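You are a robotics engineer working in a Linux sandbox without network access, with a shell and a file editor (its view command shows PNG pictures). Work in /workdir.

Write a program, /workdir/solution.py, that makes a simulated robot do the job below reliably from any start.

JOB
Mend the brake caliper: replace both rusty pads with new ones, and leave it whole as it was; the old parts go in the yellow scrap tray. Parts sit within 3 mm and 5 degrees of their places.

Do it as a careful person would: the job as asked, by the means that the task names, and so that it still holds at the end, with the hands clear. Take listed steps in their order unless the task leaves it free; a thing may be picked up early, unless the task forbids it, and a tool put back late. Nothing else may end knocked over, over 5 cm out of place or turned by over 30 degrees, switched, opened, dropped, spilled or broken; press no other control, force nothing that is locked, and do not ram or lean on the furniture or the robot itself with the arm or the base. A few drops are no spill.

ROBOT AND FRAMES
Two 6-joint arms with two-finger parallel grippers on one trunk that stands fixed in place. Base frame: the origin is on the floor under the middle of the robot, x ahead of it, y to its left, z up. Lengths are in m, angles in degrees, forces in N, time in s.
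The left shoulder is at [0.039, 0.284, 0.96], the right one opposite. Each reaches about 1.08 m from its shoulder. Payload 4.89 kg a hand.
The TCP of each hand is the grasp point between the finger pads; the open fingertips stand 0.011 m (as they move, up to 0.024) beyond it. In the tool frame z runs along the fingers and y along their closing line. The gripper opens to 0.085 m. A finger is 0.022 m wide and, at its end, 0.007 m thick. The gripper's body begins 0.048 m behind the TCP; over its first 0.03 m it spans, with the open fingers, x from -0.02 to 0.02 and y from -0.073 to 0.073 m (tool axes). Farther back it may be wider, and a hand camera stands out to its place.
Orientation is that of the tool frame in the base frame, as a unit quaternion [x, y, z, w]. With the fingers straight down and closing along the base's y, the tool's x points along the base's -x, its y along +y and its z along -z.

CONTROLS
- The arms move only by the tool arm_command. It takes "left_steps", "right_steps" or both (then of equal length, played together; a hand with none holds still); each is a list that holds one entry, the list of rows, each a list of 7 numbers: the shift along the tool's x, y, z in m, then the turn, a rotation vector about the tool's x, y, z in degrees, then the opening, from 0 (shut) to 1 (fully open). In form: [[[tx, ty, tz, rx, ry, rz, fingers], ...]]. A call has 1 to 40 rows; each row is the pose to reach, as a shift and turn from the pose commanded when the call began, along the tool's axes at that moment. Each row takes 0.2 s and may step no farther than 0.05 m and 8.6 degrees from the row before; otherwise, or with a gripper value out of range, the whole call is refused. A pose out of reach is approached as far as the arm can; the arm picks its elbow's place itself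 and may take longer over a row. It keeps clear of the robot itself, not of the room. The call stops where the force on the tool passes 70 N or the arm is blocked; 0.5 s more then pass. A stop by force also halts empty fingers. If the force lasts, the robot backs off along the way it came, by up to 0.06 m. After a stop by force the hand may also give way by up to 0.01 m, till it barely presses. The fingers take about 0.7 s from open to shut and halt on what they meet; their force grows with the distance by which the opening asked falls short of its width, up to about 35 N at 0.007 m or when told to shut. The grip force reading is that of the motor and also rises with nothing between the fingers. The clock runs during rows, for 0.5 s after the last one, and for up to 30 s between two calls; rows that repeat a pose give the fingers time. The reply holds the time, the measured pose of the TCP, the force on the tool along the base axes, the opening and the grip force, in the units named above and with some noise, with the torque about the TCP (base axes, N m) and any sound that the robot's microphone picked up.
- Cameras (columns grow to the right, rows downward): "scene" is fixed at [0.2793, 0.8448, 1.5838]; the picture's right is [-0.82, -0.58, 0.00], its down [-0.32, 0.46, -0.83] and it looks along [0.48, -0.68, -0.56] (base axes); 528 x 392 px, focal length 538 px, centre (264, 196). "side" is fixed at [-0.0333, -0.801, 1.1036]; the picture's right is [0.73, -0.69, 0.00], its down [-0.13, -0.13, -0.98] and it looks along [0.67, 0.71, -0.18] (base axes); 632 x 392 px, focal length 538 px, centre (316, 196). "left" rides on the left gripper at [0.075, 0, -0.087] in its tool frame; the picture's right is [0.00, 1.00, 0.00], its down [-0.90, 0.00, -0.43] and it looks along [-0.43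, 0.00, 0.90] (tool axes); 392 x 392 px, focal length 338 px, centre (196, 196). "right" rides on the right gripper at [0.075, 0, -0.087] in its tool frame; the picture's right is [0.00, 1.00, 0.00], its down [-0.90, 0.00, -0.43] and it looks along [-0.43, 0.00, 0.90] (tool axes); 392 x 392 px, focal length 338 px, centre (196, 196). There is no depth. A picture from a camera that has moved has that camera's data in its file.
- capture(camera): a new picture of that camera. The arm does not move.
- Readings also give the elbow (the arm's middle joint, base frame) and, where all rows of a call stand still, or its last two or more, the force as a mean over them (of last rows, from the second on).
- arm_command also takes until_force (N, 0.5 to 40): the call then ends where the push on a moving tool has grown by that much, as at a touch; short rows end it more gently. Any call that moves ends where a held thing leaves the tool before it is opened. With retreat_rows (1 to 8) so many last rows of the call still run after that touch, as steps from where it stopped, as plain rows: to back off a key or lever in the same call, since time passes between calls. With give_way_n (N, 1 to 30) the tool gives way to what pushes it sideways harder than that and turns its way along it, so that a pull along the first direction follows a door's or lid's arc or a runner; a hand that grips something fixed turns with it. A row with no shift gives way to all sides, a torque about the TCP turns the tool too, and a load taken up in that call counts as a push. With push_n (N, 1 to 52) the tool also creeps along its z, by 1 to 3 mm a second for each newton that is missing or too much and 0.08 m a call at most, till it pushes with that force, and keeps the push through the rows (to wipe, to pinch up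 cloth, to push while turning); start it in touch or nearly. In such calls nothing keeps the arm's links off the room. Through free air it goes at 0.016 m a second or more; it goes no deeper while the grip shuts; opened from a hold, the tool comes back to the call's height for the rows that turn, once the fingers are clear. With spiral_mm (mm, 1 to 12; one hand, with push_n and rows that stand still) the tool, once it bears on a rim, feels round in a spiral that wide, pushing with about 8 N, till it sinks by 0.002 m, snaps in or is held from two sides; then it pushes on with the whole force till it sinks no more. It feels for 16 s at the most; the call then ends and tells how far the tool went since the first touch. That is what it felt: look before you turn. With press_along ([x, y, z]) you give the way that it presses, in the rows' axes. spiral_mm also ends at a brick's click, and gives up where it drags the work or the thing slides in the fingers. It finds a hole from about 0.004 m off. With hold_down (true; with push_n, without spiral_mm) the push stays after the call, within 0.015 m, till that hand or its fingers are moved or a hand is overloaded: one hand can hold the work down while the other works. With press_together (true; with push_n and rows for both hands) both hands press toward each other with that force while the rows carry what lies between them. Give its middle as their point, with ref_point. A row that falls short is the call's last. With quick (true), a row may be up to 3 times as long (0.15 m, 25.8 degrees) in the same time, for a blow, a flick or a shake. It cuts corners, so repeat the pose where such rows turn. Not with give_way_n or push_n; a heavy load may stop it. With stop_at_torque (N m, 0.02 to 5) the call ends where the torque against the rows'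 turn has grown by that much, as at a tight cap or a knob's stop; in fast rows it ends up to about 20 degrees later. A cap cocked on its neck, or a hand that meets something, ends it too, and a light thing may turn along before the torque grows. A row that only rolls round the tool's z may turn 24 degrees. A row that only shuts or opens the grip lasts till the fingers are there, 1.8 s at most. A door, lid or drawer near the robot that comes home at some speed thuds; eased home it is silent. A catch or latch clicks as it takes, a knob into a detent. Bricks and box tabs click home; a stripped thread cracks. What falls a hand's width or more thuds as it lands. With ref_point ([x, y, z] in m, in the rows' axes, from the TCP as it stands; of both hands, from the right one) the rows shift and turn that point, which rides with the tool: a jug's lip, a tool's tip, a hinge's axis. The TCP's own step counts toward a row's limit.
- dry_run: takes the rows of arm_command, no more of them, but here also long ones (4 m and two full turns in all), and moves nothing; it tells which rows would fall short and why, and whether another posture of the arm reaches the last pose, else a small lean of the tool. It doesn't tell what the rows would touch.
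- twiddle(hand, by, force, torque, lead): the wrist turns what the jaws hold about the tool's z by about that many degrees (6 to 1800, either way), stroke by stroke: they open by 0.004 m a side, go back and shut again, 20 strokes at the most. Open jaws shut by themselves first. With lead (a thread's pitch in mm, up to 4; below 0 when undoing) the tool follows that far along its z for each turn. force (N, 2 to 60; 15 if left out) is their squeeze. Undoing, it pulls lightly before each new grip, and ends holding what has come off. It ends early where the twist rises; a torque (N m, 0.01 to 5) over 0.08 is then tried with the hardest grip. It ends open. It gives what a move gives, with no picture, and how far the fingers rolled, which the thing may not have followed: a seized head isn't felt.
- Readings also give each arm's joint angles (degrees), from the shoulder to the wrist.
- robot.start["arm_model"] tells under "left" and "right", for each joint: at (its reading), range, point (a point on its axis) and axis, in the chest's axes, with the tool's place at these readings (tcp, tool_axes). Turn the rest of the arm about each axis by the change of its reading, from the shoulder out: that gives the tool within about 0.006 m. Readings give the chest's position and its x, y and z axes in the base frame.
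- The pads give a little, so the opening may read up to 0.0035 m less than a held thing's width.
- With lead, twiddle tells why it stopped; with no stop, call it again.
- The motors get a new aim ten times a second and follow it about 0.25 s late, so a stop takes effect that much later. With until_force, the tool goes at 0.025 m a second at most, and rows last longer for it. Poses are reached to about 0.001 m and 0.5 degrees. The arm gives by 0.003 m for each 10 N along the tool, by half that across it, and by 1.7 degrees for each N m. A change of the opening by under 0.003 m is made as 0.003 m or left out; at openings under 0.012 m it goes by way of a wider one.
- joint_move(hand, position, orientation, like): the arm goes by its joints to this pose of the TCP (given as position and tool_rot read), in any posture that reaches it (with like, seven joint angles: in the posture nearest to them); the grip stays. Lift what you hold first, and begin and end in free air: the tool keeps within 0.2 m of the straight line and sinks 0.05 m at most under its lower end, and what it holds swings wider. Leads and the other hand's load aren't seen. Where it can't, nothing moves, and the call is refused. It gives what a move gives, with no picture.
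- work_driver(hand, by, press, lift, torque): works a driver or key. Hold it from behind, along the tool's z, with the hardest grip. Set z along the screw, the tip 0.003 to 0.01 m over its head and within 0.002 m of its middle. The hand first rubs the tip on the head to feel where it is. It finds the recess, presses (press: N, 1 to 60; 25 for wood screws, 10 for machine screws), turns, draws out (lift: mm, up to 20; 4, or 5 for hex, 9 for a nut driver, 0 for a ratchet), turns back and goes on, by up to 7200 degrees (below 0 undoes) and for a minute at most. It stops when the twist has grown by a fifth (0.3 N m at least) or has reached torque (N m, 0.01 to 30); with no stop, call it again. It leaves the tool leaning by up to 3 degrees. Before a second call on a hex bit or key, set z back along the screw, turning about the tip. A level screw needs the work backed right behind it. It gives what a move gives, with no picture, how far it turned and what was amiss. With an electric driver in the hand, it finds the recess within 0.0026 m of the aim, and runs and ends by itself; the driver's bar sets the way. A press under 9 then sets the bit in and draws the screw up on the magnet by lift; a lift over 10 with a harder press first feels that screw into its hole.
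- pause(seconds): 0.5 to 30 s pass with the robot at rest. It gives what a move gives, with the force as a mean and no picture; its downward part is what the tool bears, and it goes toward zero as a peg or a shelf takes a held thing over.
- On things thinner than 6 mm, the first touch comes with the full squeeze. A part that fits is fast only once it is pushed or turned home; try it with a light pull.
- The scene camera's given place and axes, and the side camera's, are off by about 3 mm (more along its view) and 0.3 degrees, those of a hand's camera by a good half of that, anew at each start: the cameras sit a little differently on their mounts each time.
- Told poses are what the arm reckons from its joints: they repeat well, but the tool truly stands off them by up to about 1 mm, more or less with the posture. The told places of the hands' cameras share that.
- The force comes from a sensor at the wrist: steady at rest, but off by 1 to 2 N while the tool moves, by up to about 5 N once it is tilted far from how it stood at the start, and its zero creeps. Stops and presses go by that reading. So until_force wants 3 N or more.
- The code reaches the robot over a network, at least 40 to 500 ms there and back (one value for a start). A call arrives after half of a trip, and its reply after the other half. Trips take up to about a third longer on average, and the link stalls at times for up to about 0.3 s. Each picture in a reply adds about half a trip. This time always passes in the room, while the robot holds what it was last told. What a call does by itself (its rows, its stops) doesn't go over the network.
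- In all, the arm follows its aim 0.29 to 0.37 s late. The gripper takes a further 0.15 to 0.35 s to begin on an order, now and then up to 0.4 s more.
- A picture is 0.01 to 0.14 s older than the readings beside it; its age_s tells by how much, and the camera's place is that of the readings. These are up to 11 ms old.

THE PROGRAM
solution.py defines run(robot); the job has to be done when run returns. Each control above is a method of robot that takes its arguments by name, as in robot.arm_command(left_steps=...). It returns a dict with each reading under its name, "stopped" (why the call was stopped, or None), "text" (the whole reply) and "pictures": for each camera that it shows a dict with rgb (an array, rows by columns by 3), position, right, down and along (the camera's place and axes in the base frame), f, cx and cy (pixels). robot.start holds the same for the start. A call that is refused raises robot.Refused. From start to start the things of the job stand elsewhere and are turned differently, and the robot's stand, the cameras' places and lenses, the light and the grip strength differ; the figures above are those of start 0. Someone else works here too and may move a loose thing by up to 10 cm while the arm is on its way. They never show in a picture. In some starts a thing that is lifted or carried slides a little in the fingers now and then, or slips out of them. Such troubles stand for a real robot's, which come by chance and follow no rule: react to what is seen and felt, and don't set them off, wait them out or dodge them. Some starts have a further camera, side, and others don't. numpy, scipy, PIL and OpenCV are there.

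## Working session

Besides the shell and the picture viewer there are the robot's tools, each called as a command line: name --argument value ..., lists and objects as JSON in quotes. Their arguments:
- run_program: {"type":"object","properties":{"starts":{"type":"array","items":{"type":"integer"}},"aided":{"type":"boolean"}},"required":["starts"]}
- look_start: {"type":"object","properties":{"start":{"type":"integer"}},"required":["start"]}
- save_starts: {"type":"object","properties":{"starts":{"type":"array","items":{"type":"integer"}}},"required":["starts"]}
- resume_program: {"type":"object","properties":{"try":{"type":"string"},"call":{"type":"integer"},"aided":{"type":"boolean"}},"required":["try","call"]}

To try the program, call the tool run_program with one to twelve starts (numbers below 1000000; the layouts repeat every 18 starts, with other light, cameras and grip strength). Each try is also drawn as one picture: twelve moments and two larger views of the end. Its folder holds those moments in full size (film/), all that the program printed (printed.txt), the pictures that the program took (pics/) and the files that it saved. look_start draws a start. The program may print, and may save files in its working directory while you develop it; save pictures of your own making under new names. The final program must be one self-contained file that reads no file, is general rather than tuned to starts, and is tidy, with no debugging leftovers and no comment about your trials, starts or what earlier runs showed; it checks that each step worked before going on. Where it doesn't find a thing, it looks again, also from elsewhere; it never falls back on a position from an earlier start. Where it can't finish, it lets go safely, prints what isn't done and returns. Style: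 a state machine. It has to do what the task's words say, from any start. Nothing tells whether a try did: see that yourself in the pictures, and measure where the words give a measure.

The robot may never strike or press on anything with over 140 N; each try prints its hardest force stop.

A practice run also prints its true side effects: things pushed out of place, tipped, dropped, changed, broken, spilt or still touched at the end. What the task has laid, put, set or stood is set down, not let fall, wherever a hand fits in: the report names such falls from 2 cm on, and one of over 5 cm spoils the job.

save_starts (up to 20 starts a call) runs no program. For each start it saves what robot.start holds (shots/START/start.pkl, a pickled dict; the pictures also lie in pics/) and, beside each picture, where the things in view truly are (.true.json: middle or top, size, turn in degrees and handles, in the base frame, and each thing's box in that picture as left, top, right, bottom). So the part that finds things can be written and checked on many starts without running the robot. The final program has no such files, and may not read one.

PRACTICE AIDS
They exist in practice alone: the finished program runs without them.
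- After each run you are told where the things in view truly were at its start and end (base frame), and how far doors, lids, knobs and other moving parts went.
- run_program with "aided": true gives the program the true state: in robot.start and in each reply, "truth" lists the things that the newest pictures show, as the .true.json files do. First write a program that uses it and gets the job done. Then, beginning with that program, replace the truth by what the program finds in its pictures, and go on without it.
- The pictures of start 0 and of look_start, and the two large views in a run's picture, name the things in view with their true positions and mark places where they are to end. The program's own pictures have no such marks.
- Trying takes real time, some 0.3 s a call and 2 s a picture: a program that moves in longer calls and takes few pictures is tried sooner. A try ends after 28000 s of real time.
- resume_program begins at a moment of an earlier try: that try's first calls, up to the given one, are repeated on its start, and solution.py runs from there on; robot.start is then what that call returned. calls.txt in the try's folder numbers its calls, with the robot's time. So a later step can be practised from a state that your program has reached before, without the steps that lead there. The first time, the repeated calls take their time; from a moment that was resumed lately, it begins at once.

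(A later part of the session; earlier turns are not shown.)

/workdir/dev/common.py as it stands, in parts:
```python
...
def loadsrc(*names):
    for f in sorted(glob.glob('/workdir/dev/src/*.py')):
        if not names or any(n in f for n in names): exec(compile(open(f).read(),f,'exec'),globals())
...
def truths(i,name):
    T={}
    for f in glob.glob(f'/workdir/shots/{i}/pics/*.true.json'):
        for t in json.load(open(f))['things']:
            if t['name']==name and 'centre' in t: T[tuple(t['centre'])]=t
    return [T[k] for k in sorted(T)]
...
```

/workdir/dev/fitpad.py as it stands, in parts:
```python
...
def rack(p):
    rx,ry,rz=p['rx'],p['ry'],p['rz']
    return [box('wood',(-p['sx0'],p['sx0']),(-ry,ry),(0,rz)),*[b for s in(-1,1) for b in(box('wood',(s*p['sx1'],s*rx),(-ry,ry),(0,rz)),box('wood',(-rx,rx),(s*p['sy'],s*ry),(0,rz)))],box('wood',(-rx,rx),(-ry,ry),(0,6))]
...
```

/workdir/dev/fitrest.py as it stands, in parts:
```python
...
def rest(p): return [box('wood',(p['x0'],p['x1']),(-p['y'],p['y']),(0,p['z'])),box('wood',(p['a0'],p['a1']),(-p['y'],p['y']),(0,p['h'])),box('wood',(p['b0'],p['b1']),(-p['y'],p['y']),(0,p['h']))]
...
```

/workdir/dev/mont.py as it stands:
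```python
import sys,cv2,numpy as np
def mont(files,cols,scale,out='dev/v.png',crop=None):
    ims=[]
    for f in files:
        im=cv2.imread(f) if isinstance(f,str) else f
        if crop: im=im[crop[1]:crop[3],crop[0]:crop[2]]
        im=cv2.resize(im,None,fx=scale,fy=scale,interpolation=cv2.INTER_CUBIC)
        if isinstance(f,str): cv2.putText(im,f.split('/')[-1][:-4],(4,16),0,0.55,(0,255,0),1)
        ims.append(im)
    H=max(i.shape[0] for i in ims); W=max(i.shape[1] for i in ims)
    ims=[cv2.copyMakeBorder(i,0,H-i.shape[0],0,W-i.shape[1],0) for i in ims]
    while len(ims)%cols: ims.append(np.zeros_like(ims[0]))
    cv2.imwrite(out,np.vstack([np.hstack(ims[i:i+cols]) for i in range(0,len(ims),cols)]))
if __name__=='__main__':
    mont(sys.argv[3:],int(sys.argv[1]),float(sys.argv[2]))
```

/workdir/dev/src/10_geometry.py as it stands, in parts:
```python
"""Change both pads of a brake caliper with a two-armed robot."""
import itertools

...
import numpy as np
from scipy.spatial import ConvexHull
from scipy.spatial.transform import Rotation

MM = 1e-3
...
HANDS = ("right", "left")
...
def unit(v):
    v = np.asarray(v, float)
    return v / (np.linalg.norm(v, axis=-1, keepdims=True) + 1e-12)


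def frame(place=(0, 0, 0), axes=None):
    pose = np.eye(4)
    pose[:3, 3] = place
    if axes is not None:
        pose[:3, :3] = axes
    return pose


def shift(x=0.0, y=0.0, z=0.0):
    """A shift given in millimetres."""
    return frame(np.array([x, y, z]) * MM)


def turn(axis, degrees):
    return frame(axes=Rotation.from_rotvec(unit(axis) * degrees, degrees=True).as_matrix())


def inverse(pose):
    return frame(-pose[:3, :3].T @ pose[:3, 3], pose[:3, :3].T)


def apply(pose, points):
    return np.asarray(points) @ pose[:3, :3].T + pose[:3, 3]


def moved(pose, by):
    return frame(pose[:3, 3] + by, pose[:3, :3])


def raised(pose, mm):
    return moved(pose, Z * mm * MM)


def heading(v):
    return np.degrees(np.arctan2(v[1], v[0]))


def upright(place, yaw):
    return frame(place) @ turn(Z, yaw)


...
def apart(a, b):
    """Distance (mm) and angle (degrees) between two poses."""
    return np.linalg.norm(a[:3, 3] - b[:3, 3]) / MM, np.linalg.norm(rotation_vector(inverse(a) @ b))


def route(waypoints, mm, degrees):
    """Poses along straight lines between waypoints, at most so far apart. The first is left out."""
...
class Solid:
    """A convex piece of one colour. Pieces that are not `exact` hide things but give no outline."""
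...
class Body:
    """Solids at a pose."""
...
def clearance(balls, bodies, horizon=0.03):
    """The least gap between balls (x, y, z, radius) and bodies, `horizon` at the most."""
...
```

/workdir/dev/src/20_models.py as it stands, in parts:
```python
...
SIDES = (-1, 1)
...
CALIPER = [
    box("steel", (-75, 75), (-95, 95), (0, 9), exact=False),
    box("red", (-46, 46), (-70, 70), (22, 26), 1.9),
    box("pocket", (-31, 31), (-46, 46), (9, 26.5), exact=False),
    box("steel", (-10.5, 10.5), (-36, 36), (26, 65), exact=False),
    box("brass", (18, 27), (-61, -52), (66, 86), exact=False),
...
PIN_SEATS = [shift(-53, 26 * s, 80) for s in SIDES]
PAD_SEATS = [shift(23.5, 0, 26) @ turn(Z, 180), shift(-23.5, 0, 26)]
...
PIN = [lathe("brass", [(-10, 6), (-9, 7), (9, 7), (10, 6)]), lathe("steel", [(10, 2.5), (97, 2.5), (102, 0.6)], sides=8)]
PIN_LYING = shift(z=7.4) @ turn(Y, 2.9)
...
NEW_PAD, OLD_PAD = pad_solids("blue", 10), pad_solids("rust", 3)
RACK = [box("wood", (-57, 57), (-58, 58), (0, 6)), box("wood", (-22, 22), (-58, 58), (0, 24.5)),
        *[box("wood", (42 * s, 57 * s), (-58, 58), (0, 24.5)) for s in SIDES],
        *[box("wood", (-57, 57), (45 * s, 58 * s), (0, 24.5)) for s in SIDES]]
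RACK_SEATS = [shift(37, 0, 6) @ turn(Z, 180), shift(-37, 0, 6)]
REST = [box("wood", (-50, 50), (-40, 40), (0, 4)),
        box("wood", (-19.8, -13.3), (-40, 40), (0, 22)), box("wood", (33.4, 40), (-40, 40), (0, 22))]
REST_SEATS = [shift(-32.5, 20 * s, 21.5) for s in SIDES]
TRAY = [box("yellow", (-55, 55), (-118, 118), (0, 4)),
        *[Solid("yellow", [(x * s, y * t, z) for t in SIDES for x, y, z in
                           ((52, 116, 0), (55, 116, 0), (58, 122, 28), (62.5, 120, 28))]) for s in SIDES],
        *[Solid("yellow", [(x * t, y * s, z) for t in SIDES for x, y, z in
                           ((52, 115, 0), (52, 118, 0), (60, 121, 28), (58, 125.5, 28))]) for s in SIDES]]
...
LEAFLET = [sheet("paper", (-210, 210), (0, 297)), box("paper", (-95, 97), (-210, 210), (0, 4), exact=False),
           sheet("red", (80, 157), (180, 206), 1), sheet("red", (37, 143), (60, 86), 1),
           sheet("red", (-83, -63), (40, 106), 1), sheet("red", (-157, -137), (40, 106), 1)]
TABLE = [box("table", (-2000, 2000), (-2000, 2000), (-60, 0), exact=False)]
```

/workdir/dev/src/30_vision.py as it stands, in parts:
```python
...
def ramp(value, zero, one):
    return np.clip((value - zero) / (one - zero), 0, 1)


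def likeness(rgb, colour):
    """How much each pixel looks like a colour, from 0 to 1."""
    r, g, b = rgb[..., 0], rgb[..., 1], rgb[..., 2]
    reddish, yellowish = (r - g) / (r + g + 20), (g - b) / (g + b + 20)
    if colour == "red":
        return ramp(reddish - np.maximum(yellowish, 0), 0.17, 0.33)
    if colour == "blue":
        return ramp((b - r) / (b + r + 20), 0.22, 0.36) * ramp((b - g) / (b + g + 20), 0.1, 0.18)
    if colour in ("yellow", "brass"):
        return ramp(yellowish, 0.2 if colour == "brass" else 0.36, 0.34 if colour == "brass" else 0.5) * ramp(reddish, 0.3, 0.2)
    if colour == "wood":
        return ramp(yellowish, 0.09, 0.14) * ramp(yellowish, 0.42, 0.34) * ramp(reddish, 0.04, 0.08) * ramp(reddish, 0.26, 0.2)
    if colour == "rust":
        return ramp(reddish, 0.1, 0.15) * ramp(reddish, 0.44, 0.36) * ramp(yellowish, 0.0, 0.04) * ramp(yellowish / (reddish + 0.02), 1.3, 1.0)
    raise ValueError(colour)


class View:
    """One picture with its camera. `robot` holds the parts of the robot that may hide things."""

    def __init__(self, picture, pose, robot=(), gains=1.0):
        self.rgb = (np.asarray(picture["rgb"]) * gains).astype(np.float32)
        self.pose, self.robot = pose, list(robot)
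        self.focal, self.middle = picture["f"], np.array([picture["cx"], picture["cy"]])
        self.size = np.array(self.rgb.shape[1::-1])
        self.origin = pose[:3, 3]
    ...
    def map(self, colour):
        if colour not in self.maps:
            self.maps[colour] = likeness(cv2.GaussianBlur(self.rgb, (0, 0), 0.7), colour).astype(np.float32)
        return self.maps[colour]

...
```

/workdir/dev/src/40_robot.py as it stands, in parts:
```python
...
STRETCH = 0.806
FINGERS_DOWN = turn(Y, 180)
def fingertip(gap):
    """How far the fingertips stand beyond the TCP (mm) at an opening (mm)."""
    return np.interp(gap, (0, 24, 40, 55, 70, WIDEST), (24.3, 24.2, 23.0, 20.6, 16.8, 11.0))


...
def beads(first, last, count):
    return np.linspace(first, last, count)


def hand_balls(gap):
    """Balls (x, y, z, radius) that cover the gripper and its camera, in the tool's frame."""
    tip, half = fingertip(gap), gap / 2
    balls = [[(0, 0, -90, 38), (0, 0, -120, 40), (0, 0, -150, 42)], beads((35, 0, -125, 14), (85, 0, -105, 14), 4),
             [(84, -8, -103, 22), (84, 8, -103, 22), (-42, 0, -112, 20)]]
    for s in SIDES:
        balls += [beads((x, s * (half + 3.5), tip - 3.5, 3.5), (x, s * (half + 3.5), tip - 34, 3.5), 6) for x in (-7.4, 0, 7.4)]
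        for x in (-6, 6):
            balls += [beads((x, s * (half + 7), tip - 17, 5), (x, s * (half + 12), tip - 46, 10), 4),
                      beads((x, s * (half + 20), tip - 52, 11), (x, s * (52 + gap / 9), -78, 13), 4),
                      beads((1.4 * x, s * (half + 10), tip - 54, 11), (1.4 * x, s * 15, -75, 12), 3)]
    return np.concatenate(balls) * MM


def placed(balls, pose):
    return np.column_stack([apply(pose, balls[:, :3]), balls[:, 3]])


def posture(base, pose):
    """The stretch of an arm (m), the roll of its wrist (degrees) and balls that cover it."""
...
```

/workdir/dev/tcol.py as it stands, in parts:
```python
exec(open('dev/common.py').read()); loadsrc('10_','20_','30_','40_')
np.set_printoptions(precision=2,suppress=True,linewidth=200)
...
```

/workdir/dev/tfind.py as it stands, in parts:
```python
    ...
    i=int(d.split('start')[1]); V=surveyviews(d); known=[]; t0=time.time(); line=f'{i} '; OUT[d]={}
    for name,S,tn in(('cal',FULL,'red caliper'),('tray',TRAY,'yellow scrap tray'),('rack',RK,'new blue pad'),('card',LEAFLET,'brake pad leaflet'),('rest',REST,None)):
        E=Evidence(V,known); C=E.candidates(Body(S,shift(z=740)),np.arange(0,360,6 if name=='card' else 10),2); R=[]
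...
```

```bash
cd /workdir && python3 - <<'E'
s=open('dev/src/30_vision.py').read()
a=s.index('    if colour == "red":'); b=s.index('class View:')
s=s[:a]+'''    if colour == "red":
        return ramp(reddish - np.maximum(yellowish, 0), 0.18, 0.36)
    if colour == "blue":
        return ramp(yellowish, -0.08, -0.18) * ramp(reddish, 0.02, -0.04)
    if colour == "wood":
        return (ramp(yellowish, 0.06, 0.11) * ramp(yellowish, 0.32, 0.24) * ramp(reddish, 0.03, 0.07)
                * ramp(yellowish - reddish, -0.04, 0.0))
    if colour == "rust":
        return (ramp(reddish, 0.07, 0.12) * ramp(reddish, 0.4, 0.3) * ramp(yellowish, 0.015, 0.045)
                * ramp(yellowish - reddish, 0.01, -0.03))
    return ramp(yellowish, 0.2, 0.32) * ramp(reddish, 0.34, 0.24)


'''+s[b:]
s=s.replace('"""How much each pixel looks like a colour, from 0 to 1."""','"""How much each pixel looks like a colour, from 0 to 1. Yellow and brass look the same."""')
open('dev/src/30_vision.py','w').write(s)

s=open('dev/src/40_robot.py').read()
s=s.replace('''def hand_balls(gap):''','''@functools.lru_cache(maxsize=None)
def hand_balls(gap):''')
s=s.replace('''        for x in (-6, 6):
''','''        balls += [[(x, s * (half + y), tip - 2, 2) for x in (-9, 9) for y in (2, 5)]]
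        for x in (-6, 6):
''')
s=s.replace('''    return np.linspace(first, last, count)''','''    first = np.asarray(first, float)
    return first + np.outer(np.arange(count) / (count - 1), last - first)''')
open('dev/src/40_robot.py','w').write(s)
s=open('dev/src/10_geometry.py').read()
s=s.replace("import itertools","import functools\nimport itertools").replace("from scipy.spatial import ConvexHull\n","from scipy.spatial import ConvexHull\nfrom scipy.spatial.distance import cdist\n")
s=s.replace('''def turn(axis, degrees):
    return frame(axes=Rotation.from_rotvec(unit(axis) * degrees, degrees=True).as_matrix())''','''def turn(axis, degrees):
    return frame(axes=cv2.Rodrigues(unit(axis) * np.radians(degrees))[0])''')
open('dev/src/10_geometry.py','w').write(s)
E
cat > dev/src/50_world.py <<'E'


# ---------------------------------------------------------------- what is where

class Thing(Body):
    """A body that rides on a host (another thing or a hand), or stands alone. Without an offset it is lost."""

    def __init__(self, name, solids):
        self.name, self.solids, self.host, self.offset = name, solids, None, None

    @property
    def pose(self):
        return self.offset if self.host is None else self.host.pose @ self.offset

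    @property
    def known(self):
        return self.offset is not None and (not isinstance(self.host, Thing) or self.host.known)

    def put(self, pose, host=None):
        self.host, self.offset = host, pose if host is None else inverse(host.pose) @ pose

    def lose(self):
        self.host = self.offset = None


class Pin(Thing):
    width, opening = 14, 28
    balls = np.concatenate([beads((-4, 0, 0, 7), (4, 0, 0, 7), 2), beads((14, 0, 0, 3), (99, 0, 0, 3), 12)]) * MM


class Pad(Thing):
    width, opening = 24, 38
    balls = np.array([(3, y, z, 8) for y in np.linspace(-35, 35, 7) for z in (8, 23, 38)]
                     + [(0, y, 57, 6) for y in (-29, 0, 29)] + [(0, y, 76, 6) for y in (-6, 6)]) * MM


class World:
    def __init__(self):
        self.table = Body(TABLE, shift(z=740))
        self.caliper, self.tray, self.rack = Thing("caliper", CALIPER), Thing("tray", TRAY), Thing("pad rack", RACK)
        self.leaflet, self.rest = Thing("leaflet", LEAFLET), Thing("pin rest", REST)
        self.fixtures = [self.caliper, self.tray, self.rack, self.leaflet, self.rest]
        self.pins = [Pin("pin", PIN) for _ in PIN_SEATS]
        self.old_pads = [Pad("rusty pad", OLD_PAD) for _ in PAD_SEATS]
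        self.new_pads = [Pad("new pad", NEW_PAD) for _ in RACK_SEATS]
        self.parts = self.pins + self.old_pads + self.new_pads
        for parts, host, seats in ((self.pins, self.caliper, PIN_SEATS), (self.old_pads, self.caliper, PAD_SEATS),
                                   (self.new_pads, self.rack, RACK_SEATS)):
            for part, seat in zip(parts, seats):
                part.host, part.offset = host, seat

    def things(self, *without):
        return [t for t in self.fixtures + self.parts if t.known and t not in without]

    def riders(self, host):
        return [part for part in self.parts if part.host is host]

    def free(self, host, seats):
        """The poses of those seats of a thing that no part takes up."""
        return [host.pose @ seat for seat in seats
                if all(apart(seat, part.offset)[0] > 15 for part in self.riders(host))] if host.known else []

    def assembly(self, thing):
        """A thing's solids with those of the parts that sit in it."""
        return thing.solids + [Solid(s.colour, apply(part.offset, s.points) / MM, s.exact)
                               for part in self.riders(thing) for s in part.solids]
E
cat > dev/src/60_plan.py <<'E'


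# ---------------------------------------------------------------- choosing grips, places and paths

def tool_pose(tip, tilt, gap):
    """The tool with its fingertips at `tip` (mm), pointing down and by `tilt` towards x."""
    return shift(*tip) @ turn(Y, -tilt) @ FINGERS_DOWN @ shift(z=-fingertip(gap))


def pin_grips():
    """(cost, tool pose in the pin's frame): on the head, so that the camera sees the point."""
    return [(abs(tilt - 30) / 30 + (7 - depth) / 8, tool_pose((-2.5, 0, -depth), tilt, Pin.width))
            for tilt in (20, 25, 30, 37, 45) for depth in (7, 5, 3, 1, -0.5)]


def pad_grips():
    """(cost, tool pose in the pad's frame): on the edges of the tab, just above the ears."""
    return [(abs(tilt - 25) / 40, turn(Z, side) @ tool_pose(
        (5 * np.sin(np.radians(2 * tilt)), 0, 64.7 + 11 * abs(np.sin(np.radians(tilt)))), tilt, Pad.width))
        for side in (0, 180) for tilt in (-15, 0, 12, 20, 28, 35, 42, 48, 54)]


def backed(tool, mm=30):
    """Where the tool waits before it goes in to grip."""
    return raised(tool @ shift(z=-mm), mm / 2)


class Way:
    """Poses that a part goes through, from where it rests to the free air, and what they cost."""

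    def __init__(self, cost, *poses, host=None):
        self.cost, self.poses, self.host = cost, poses, host


def lifts(pose, mm, host=None, cost=0.0):
    return Way(cost, pose, raised(pose, mm), host=host)


def rolled(way, rolls=(0, -10, 10, -20, 20, -30, 30, -40, 40)):
    """The same way for a round part, gripped from further to either side."""
    return [Way(way.cost + (abs(roll) / 25) ** 2, *[pose @ turn(X, roll) for pose in way.poses], host=way.host) for roll in rolls]


class Planner:
    def __init__(self, world, hands):
        self.world, self.hands = world, hands

    def other(self, hand):
        return next(h for h in self.hands if h is not hand)

    @staticmethod
    def arm_balls(hand, tool, gap):
        return np.concatenate([posture(hand.base, tool)[2], placed(hand_balls(round(gap)), tool)])

    def room(self, hand, tool, gap, without=(), load=None, rival=None):
        """The least room (mm) that an arm and its load have at a pose; less than 0 where it can't be."""
        stretch, roll, arm = posture(hand.base, tool)
        if stretch > STRETCH or abs(roll) > 168:
            return -np.inf
        bodies = [self.world.table, *self.world.things(*without)]
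        balls = placed(hand_balls(round(gap)), tool)
        balls[balls[:, 3] > 0.015, 3] += 0.004
        balls = np.concatenate([balls, arm + (0, 0, 0, 0.012)] + ([] if load is None else [placed(load.balls, tool @ load.offset)]))
        least = clearance(balls, bodies)
        if rival is not None:
            least = min(least, (cdist(balls[:, :3], rival[:, :3]) - balls[:, 3:] - rival[:, 3]).min() - 0.012)
        return least / MM

    def strain(self, hand, tools, gap, without=(), rival=None):
        """How awkward some tool poses are: infinite if one is out of reach or touches something."""
        postures = [posture(hand.base, tool) for tool in tools]
        stretch, roll = max(p[0] for p in postures), max(abs(p[1]) for p in postures)
        if stretch > STRETCH or roll > 168:
            return np.inf
        least = 5.0
        for tool in tools:
            least = min(least, self.room(hand, tool, gap, without, rival=rival))
            if least < 0.8:
                return np.inf
        return max(0, stretch - 0.775) * 25 + max(0, roll - 90) / 80 + max(0, 2.5 - least) / 3

    def best_way(self, hand, part, grip, ways, limit=np.inf):
        """The cheapest of some ways for a part in a given grip: (cost, way)."""
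        best = limit, None
        for way in sorted(ways, key=lambda w: w.cost):
            if way.cost >= best[0]:
                break
            tools = [pose @ grip for pose in way.poses]
            cost = way.cost + self.strain(hand, [*tools, backed(tools[0])], part.opening, (part,))
            if cost < best[0]:
                best = cost, way
        return best

    def transfer(self, part, grips, sources, targets, hands=None):
        """The best (hand, grip, source, target) to take a part one way and put it down another, or None."""
        best, choice = np.inf, None
        for (cost, grip), hand in itertools.product(sorted(grips, key=lambda g: g[0]), hands or self.hands):
            taking, source = self.best_way(hand, part, grip, sources, best - cost)
            if source:
                putting, target = self.best_way(hand, part, grip, targets, best - cost - taking)
                if target:
                    best, choice = cost + taking + putting, (hand, grip, source, target)
        return choice

    def drawing(self, seat):
        return rolled(Way(0, seat, seat @ shift(-60), seat @ shift(-122), host=self.world.caliper))

    def berths(self, pin):
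        """Where a pin can be laid: on the rest, or on the table amid the things that stand on it."""
        world = self.world
        ways = [w for seat in world.free(world.rest, REST_SEATS) for w in rolled(lifts(seat, 40, world.rest), (0, -12, 12))]
        others = world.things(pin)
        ground = ConvexHull(np.concatenate([apply(t.pose, s.points)[:, :2] for t in others if t in world.fixtures for s in t.solids]))
        for x, y in itertools.product(*[np.arange(a, b, 0.03) for a, b in zip(ground.min_bound, ground.max_bound)]):
            for yaw in range(-90, 121, 30):
                pose = upright((x, y, world.table.place[2]), yaw) @ PIN_LYING
                balls = placed(pin.balls, pose)
                if (balls[:, :2] @ ground.equations[:, :2].T + ground.equations[:, 2]).max() < -0.01 and clearance(balls, others) > 0.025:
                    cost = 3 + 5 * np.linalg.norm(pose[:3, 3] - world.caliper.place)
                    ways += [lifts(raised(pose, mm), 60, None, cost + mm / 6) for mm in (0, 3, 6)]
        return ways

    def scrap_places(self, pad):
        """Ways to lay a pad in the tray: its foot on the floor, leaning first by much and then by little."""
        tray, ways = self.world.tray, []
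        for y, yaw, face, lean in itertools.product((-62, -48, 0, 48, 62), (0, 90, 180, 270), (0, 180), (15, 30, 45, 60)):
            foot = tray.pose @ shift(0, y, 7) @ turn(Z, yaw) @ shift(-41)
            flat, steep = (foot @ turn(Y, 90 - angle) @ turn(Z, face) for angle in (13, lean))
            crowd = clearance(placed(pad.balls, flat), [p for p in self.world.riders(tray) if p is not pad], 0.005)
            hinge = shift(z=72)
            low = moved(steep, (flat @ hinge - steep @ hinge)[:3, 3])
            ways.append(Way(lean / 40 + (y == 0) + 3 * (crowd < 0.003), low, steep, raised(steep, 45), host=tray))
        return ways

    def hold(self, hand, worker, tools, gap):
        """The best pose for shut fingertips to press the caliper down while the other hand goes through `tools`."""
        rival = np.concatenate([self.arm_balls(worker, tool, gap) for tool in tools])
        caliper, best, choice = self.world.caliper, np.inf, None
        spots = [(x, 57.5 * s, 68) for s in SIDES for x in (0, -22, 22)] + [(x, 85 * s, 9) for s in SIDES for x in (0, -45)]
        for spot, swing, tilt, spin in itertools.product(spots, range(-60, 61, 20), (15, 28, 38, 46, 54), (0, 90, -90, 180)):
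            place = apply(caliper.pose, np.array(spot) * MM)
            cost = abs(spot[0]) / 100 + abs(tilt - 28) / 60 + abs(swing) / 150 + abs(spin) / 400 + (spot[2] < 20) / 2
            if cost >= best:
                continue
            tool = upright(place, heading(place - hand.base) + swing) @ tool_pose((0, 0, 0), tilt, 0) @ turn(Z, spin)
            balls = placed(hand_balls(0), tool)
            lowest = balls[(balls[:, 2] - balls[:, 3]).argmin()]
            tool = moved(tool, place - lowest[:3] + Z * lowest[3])
            if self.strain(hand, [raised(tool, 45)], 0) < np.inf:
                room = self.room(hand, raised(tool, 6), 0), self.room(hand, raised(tool, 25), 0, rival=rival)
                cost += self.strain(hand, [raised(tool, 6)], 0, rival=rival) + max(0, 15 - room[1]) / 10
                if room[0] > 5 and cost < best:
                    best, choice = cost, tool
        return choice

    @staticmethod
    def within_reach(hand, tool):
        inward = unit((hand.base - tool[:3, 3]) * (1, 1, 0))
        for _ in range(20):
            if posture(hand.base, tool)[0] > STRETCH - 0.005:
                tool = moved(tool, inward * 0.01)
        return tool

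    def path(self, hand, goal, gap):
        """Waypoints from where the hand is to a goal, as low as is safe, or None."""
        load, other = next(iter(self.world.riders(hand)), None), self.other(hand)
        rival = self.arm_balls(other, other.pose, other.gap)
        start = hand.pose

        def room(tool):
            return self.room(hand, tool, gap, (load,), load, rival)

        def clear(waypoints):
            poses = route([start, *waypoints], 15, 7)
            rolls = [posture(hand.base, pose)[1] for pose in poses]
            return np.abs(np.diff(rolls, prepend=rolls[0])).max() < 40 and all(
                room(pose) > min(15, *[least + apart(pose, end)[0] / 5 for end, least in ends]) for pose in poses)

        ends = [(pose, max(room(pose), -10) - 1.5) for pose in (start, goal)]
        middle = upright((start[:3, 3] + goal[:3, 3]) / 2, 0)
        middle = upright(middle[:3, 3], heading(middle[:3, 3] - hand.base)) @ turn(Y, -20) @ FINGERS_DOWN
        for by_way_of, lift in itertools.product(((), (middle,), (hand.home,)), (0, 30, 60, 100, 150, 220, 300)):
            level = max(start[2, 3], goal[2, 3]) / MM + lift
            over = [self.within_reach(hand, raised(pose, max(0, level - pose[2, 3] / MM))) for pose in (start, *by_way_of, goal)]
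            if clear([*over, goal]):
                return [*over, goal]
        return None
E
cat > dev/tplan.py <<'E'
exec(open('dev/common.py').read()); loadsrc('10_','20_','30_','40_','45_','50_','60_')
np.set_printoptions(precision=2,suppress=True,linewidth=200)
class FH:
    def __init__(s,n): s.name=n; k=1 if n=='left' else -1; s.base=np.array([0.06,0.42*k,0.96]); s.home=upright((0.45,0.38*k,1.12),0)@FINGERS_DOWN; s.pose=s.home; s.gap=85
def layout(i):
    w=World(); c=truths(i,'red caliper')[0]; w.caliper.put(upright(c['centre'][:2]+[0.74],c['yaw']+90))
    r=np.mean([t['centre'] for t in truths(i,'new blue pad')],0); R=upright([r[0],r[1],0.74],90 if i in(4,13) else 0); w.rack.put(R)
    w.tray.put(R@shift(-107,-220) if i!=14 else upright([0.738,-0.098,0.74],0)); w.rest.put(R@shift(-1,-432))
    t=truths(i,'brake pad leaflet'); w.leaflet.put(upright(t[0]['centre'][:2]+[0.74],t[0]['yaw']+90) if t else upright([w.caliper.place[0]+0.25,w.caliper.place[1]+0.1,0.74],-5))
    return w
def desc(pl):
    if pl is None: return 'NONE'
    h,g,s,t=pl; T=[s.poses[0]@g,t.poses[0]@g]
    return f"{h.name[0]} t{np.degrees(np.arccos(-g[2,2])):.0f} c{s.cost:.1f}/{t.cost:.1f} r{max(posture(h.base,p@g)[0] for p in s.poses+t.poses):.3f}"
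if __name__=='__main__':
  for i in map(int,sys.argv[1:]) if sys.argv[1:] else range(18):
    w=layout(i); H=[FH(n) for n in HANDS]; P=Planner(w,H); t0=time.time(); L=[]
    for pin in w.pins:
        pl=P.transfer(pin,pin_grips(),P.drawing(pin.pose),P.berths(pin)); L.append(desc(pl))
        if pl:
            h,g,s,t=pl; T=[p@g for p in s.poses]; T.append(backed(T[0])); ho=P.hold(P.other(h),h,T,28)
            L[-1]+=f" d{(g@shift(z=24.2))[2,3]*1e3:.0f} hold "+('NONE' if ho is None else f"{(inverse(w.caliper.pose)@ho@shift(z=24))[:3,3].round(3)*1e3} t{np.degrees(np.arccos(-ho[2,2])):.0f}")
            pin.put(t.poses[0],t.host)
    for pad in w.old_pads[::-1]:
        pl=P.transfer(pad,pad_grips(),[lifts(pad.pose,75)],P.scrap_places(pad)); L.append(desc(pl))
        if pl: pad.put(pl[3].poses[0],w.tray); pad.put(upright(pl[3].poses[1][:3,3],heading(pl[3].poses[1][:,2]))@turn(Y,90),w.tray)
    for pad in w.new_pads:
        pl=P.transfer(pad,pad_grips(),[lifts(pad.pose,40)],[lifts(s,75,w.caliper) for s in w.free(w.caliper,PAD_SEATS)]); L.append(desc(pl))
        if pl: pad.put(pl[3].poses[0],w.caliper)
    print(i,' | '.join(L),f'{time.time()-t0:.0f}s',flush=True)
E
python3 dev/tplan.py
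```

```text
0 r t30 c0.0/0.0 r0.627 d-7 hold [ 5. 50. 73.] t28 | r t30 c0.0/0.0 r0.629 d-7 hold [ 2. 49. 73.] t28 | r t28 c0.0/0.4 r0.752 | r t28 c0.0/0.4 r0.731 | r t42 c0.0/0.0 r0.775 | r t28 c0.0/0.0 r0.753 4s
1 r t30 c0.0/0.0 r0.632 d-7 hold [ 6. 53. 75.] t46 | r t30 c0.0/0.0 r0.670 d-7 hold [-7. 50. 73.] t54 | r t28 c0.0/0.4 r0.696 | r t28 c0.0/0.4 r0.759 | r t28 c0.0/0.0 r0.743 | r t28 c0.0/0.0 r0.696 7s
2 r t30 c0.0/0.0 r0.624 d-7 hold [ 5. 50. 73.] t28 | r t30 c0.0/0.0 r0.628 d-7 hold [ 2. 49. 73.] t28 | r t28 c0.0/0.4 r0.718 | r t28 c0.0/0.4 r0.729 | r t28 c0.0/0.0 r0.774 | r t28 c0.0/0.0 r0.718 5s
3 r t30 c0.0/0.0 r0.586 d-7 hold [31. 55. 73.] t28 | r t30 c0.0/0.0 r0.612 d-7 hold [ 2. 49. 74.] t38 | r t28 c0.0/0.4 r0.718 | r t28 c0.0/0.4 r0.692 | r t28 c0.0/0.0 r0.774 | r t28 c0.0/0.0 r0.718 5s
4 r t25 c0.0/3.8 r0.767 d-1 hold [ 4. 50. 73.] t28 | r t30 c0.0/4.2 r0.715 d-1 hold [ 1. 48. 71.] t15 | r t42 c0.0/0.4 r0.773 | r t42 c0.0/0.4 r0.772 | r t42 c0.0/0.0 r0.772 | r t28 c0.0/0.0 r0.778 8s
5 r t30 c0.0/0.0 r0.640 d-7 hold [-3. 48. 73.] t54 | r t30 c0.0/0.0 r0.684 d-7 hold [-51.  77.  14.] t54 | r t28 c0.0/0.4 r0.701 | r t28 c0.0/0.4 r0.759 | r t28 c0.0/0.0 r0.743 | r t28 c0.0/0.0 r0.701 8s
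6 r t30 c0.0/0.0 r0.608 d-7 hold [ 5. 50. 73.] t28 | r t30 c0.0/0.0 r0.589 d-7 hold [ 2. 49. 73.] t28 | r t28 c0.0/0.4 r0.718 | r t28 c0.0/0.4 r0.698 | r t28 c0.0/0.0 r0.774 | r t28 c0.0/0.0 r0.718 3s
7 r t30 c0.0/0.0 r0.618 d-7 hold [ 6. 51. 73.] t28 | r t30 c0.0/0.0 r0.610 d-7 hold [28. 51. 73.] t28 | r t28 c0.0/0.4 r0.718 | r t28 c0.0/0.4 r0.717 | r t28 c0.0/0.0 r0.774 | r t28 c0.0/0.0 r0.718 4s
8 r t30 c0.0/0.0 r0.624 d-7 hold [ 6. 52. 74.] t38 | r t30 c0.0/0.0 r0.659 d-7 hold [28. 52. 74.] t38 | r t28 c0.0/0.4 r0.688 | r t28 c0.0/0.4 r0.759 | r t28 c0.0/0.0 r0.743 | r t28 c0.0/0.0 r0.688 7s
9 r t30 c0.0/0.0 r0.632 d-7 hold [31. 56. 73.] t28 | r t30 c0.0/0.0 r0.662 d-7 hold [28. 51. 74.] t38 | r t28 c0.0/0.4 r0.752 | r t28 c0.0/0.4 r0.736 | l t42 c0.0/0.0 r0.771 | r t28 c0.0/0.0 r0.753 6s
10 r t30 c0.0/0.0 r0.621 d-7 hold [ 6. 52. 75.] t46 | r t30 c0.0/0.0 r0.632 d-7 hold [-8. 51. 73.] t54 | r t28 c0.0/0.4 r0.686 | r t28 c0.0/0.4 r0.759 | r t28 c0.0/0.0 r0.743 | r t28 c0.0/0.0 r0.685 4s
11 r t30 c0.0/0.0 r0.620 d-7 hold [ 7. 51. 73.] t28 | r t30 c0.0/0.0 r0.637 d-7 hold [29. 51. 73.] t28 | l t28 c0.0/0.4 r0.737 | r t28 c0.0/0.4 r0.727 | l t28 c0.0/0.0 r0.771 | l t28 c0.0/0.0 r0.737 4s
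12 r t30 c0.0/0.0 r0.619 d-7 hold [31. 56. 73.] t28 | r t30 c0.0/0.0 r0.649 d-7 hold [28. 51. 74.] t38 | r t28 c0.0/0.4 r0.718 | r t28 c0.0/0.4 r0.723 | r t28 c0.0/0.0 r0.774 | r t28 c0.0/0.0 r0.718 3s
13 r t20 c1.4/3.7 r0.777 d-3 hold [-6. 50. 73.] t28 | r t20 c0.6/3.9 r0.762 d-3 hold [-6. 50. 73.] t28 | l t20 c0.0/0.8 r0.740 | l t20 c0.0/0.8 r0.762 | l t12 c0.0/0.0 r0.735 | l t20 c0.0/0.0 r0.740 3s
14 r t30 c0.0/0.0 r0.627 d-7 hold [29. 54. 75.] t46 | r t30 c0.0/0.0 r0.654 d-7 hold [27. 52. 75.] t46 | r t28 c0.0/0.4 r0.734 | r t28 c0.0/0.4 r0.732 | r t28 c0.0/0.0 r0.743 | r t28 c0.0/0.0 r0.691 3s
15 r t30 c0.0/0.0 r0.607 d-7 hold [ 6. 51. 73.] t28 | r t30 c0.0/0.0 r0.595 d-7 hold [28. 51. 73.] t28 | r t28 c0.0/0.4 r0.686 | r t28 c0.0/0.4 r0.759 | r t28 c0.0/0.0 r0.743 | r t28 c0.0/0.0 r0.685 2s
16 r t30 c0.0/0.0 r0.631 d-7 hold [ 5. 51. 74.] t38 | r t30 c0.0/0.0 r0.654 d-7 hold [27. 51. 75.] t46 | r t28 c0.0/0.4 r0.718 | r t28 c0.0/0.4 r0.737 | r t28 c0.0/0.0 r0.774 | r t28 c0.0/0.0 r0.718 3s
17 r t30 c0.0/0.0 r0.648 d-7 hold [31. 55. 73.] t28 | r t30 c0.0/0.0 r0.686 d-7 hold [26. 51. 75.] t46 | r t28 c0.0/0.4 r0.752 | r t28 c0.0/0.4 r0.746 | l t35 c0.0/0.0 r0.771 | r t28 c0.0/0.0 r0.753 5s
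```

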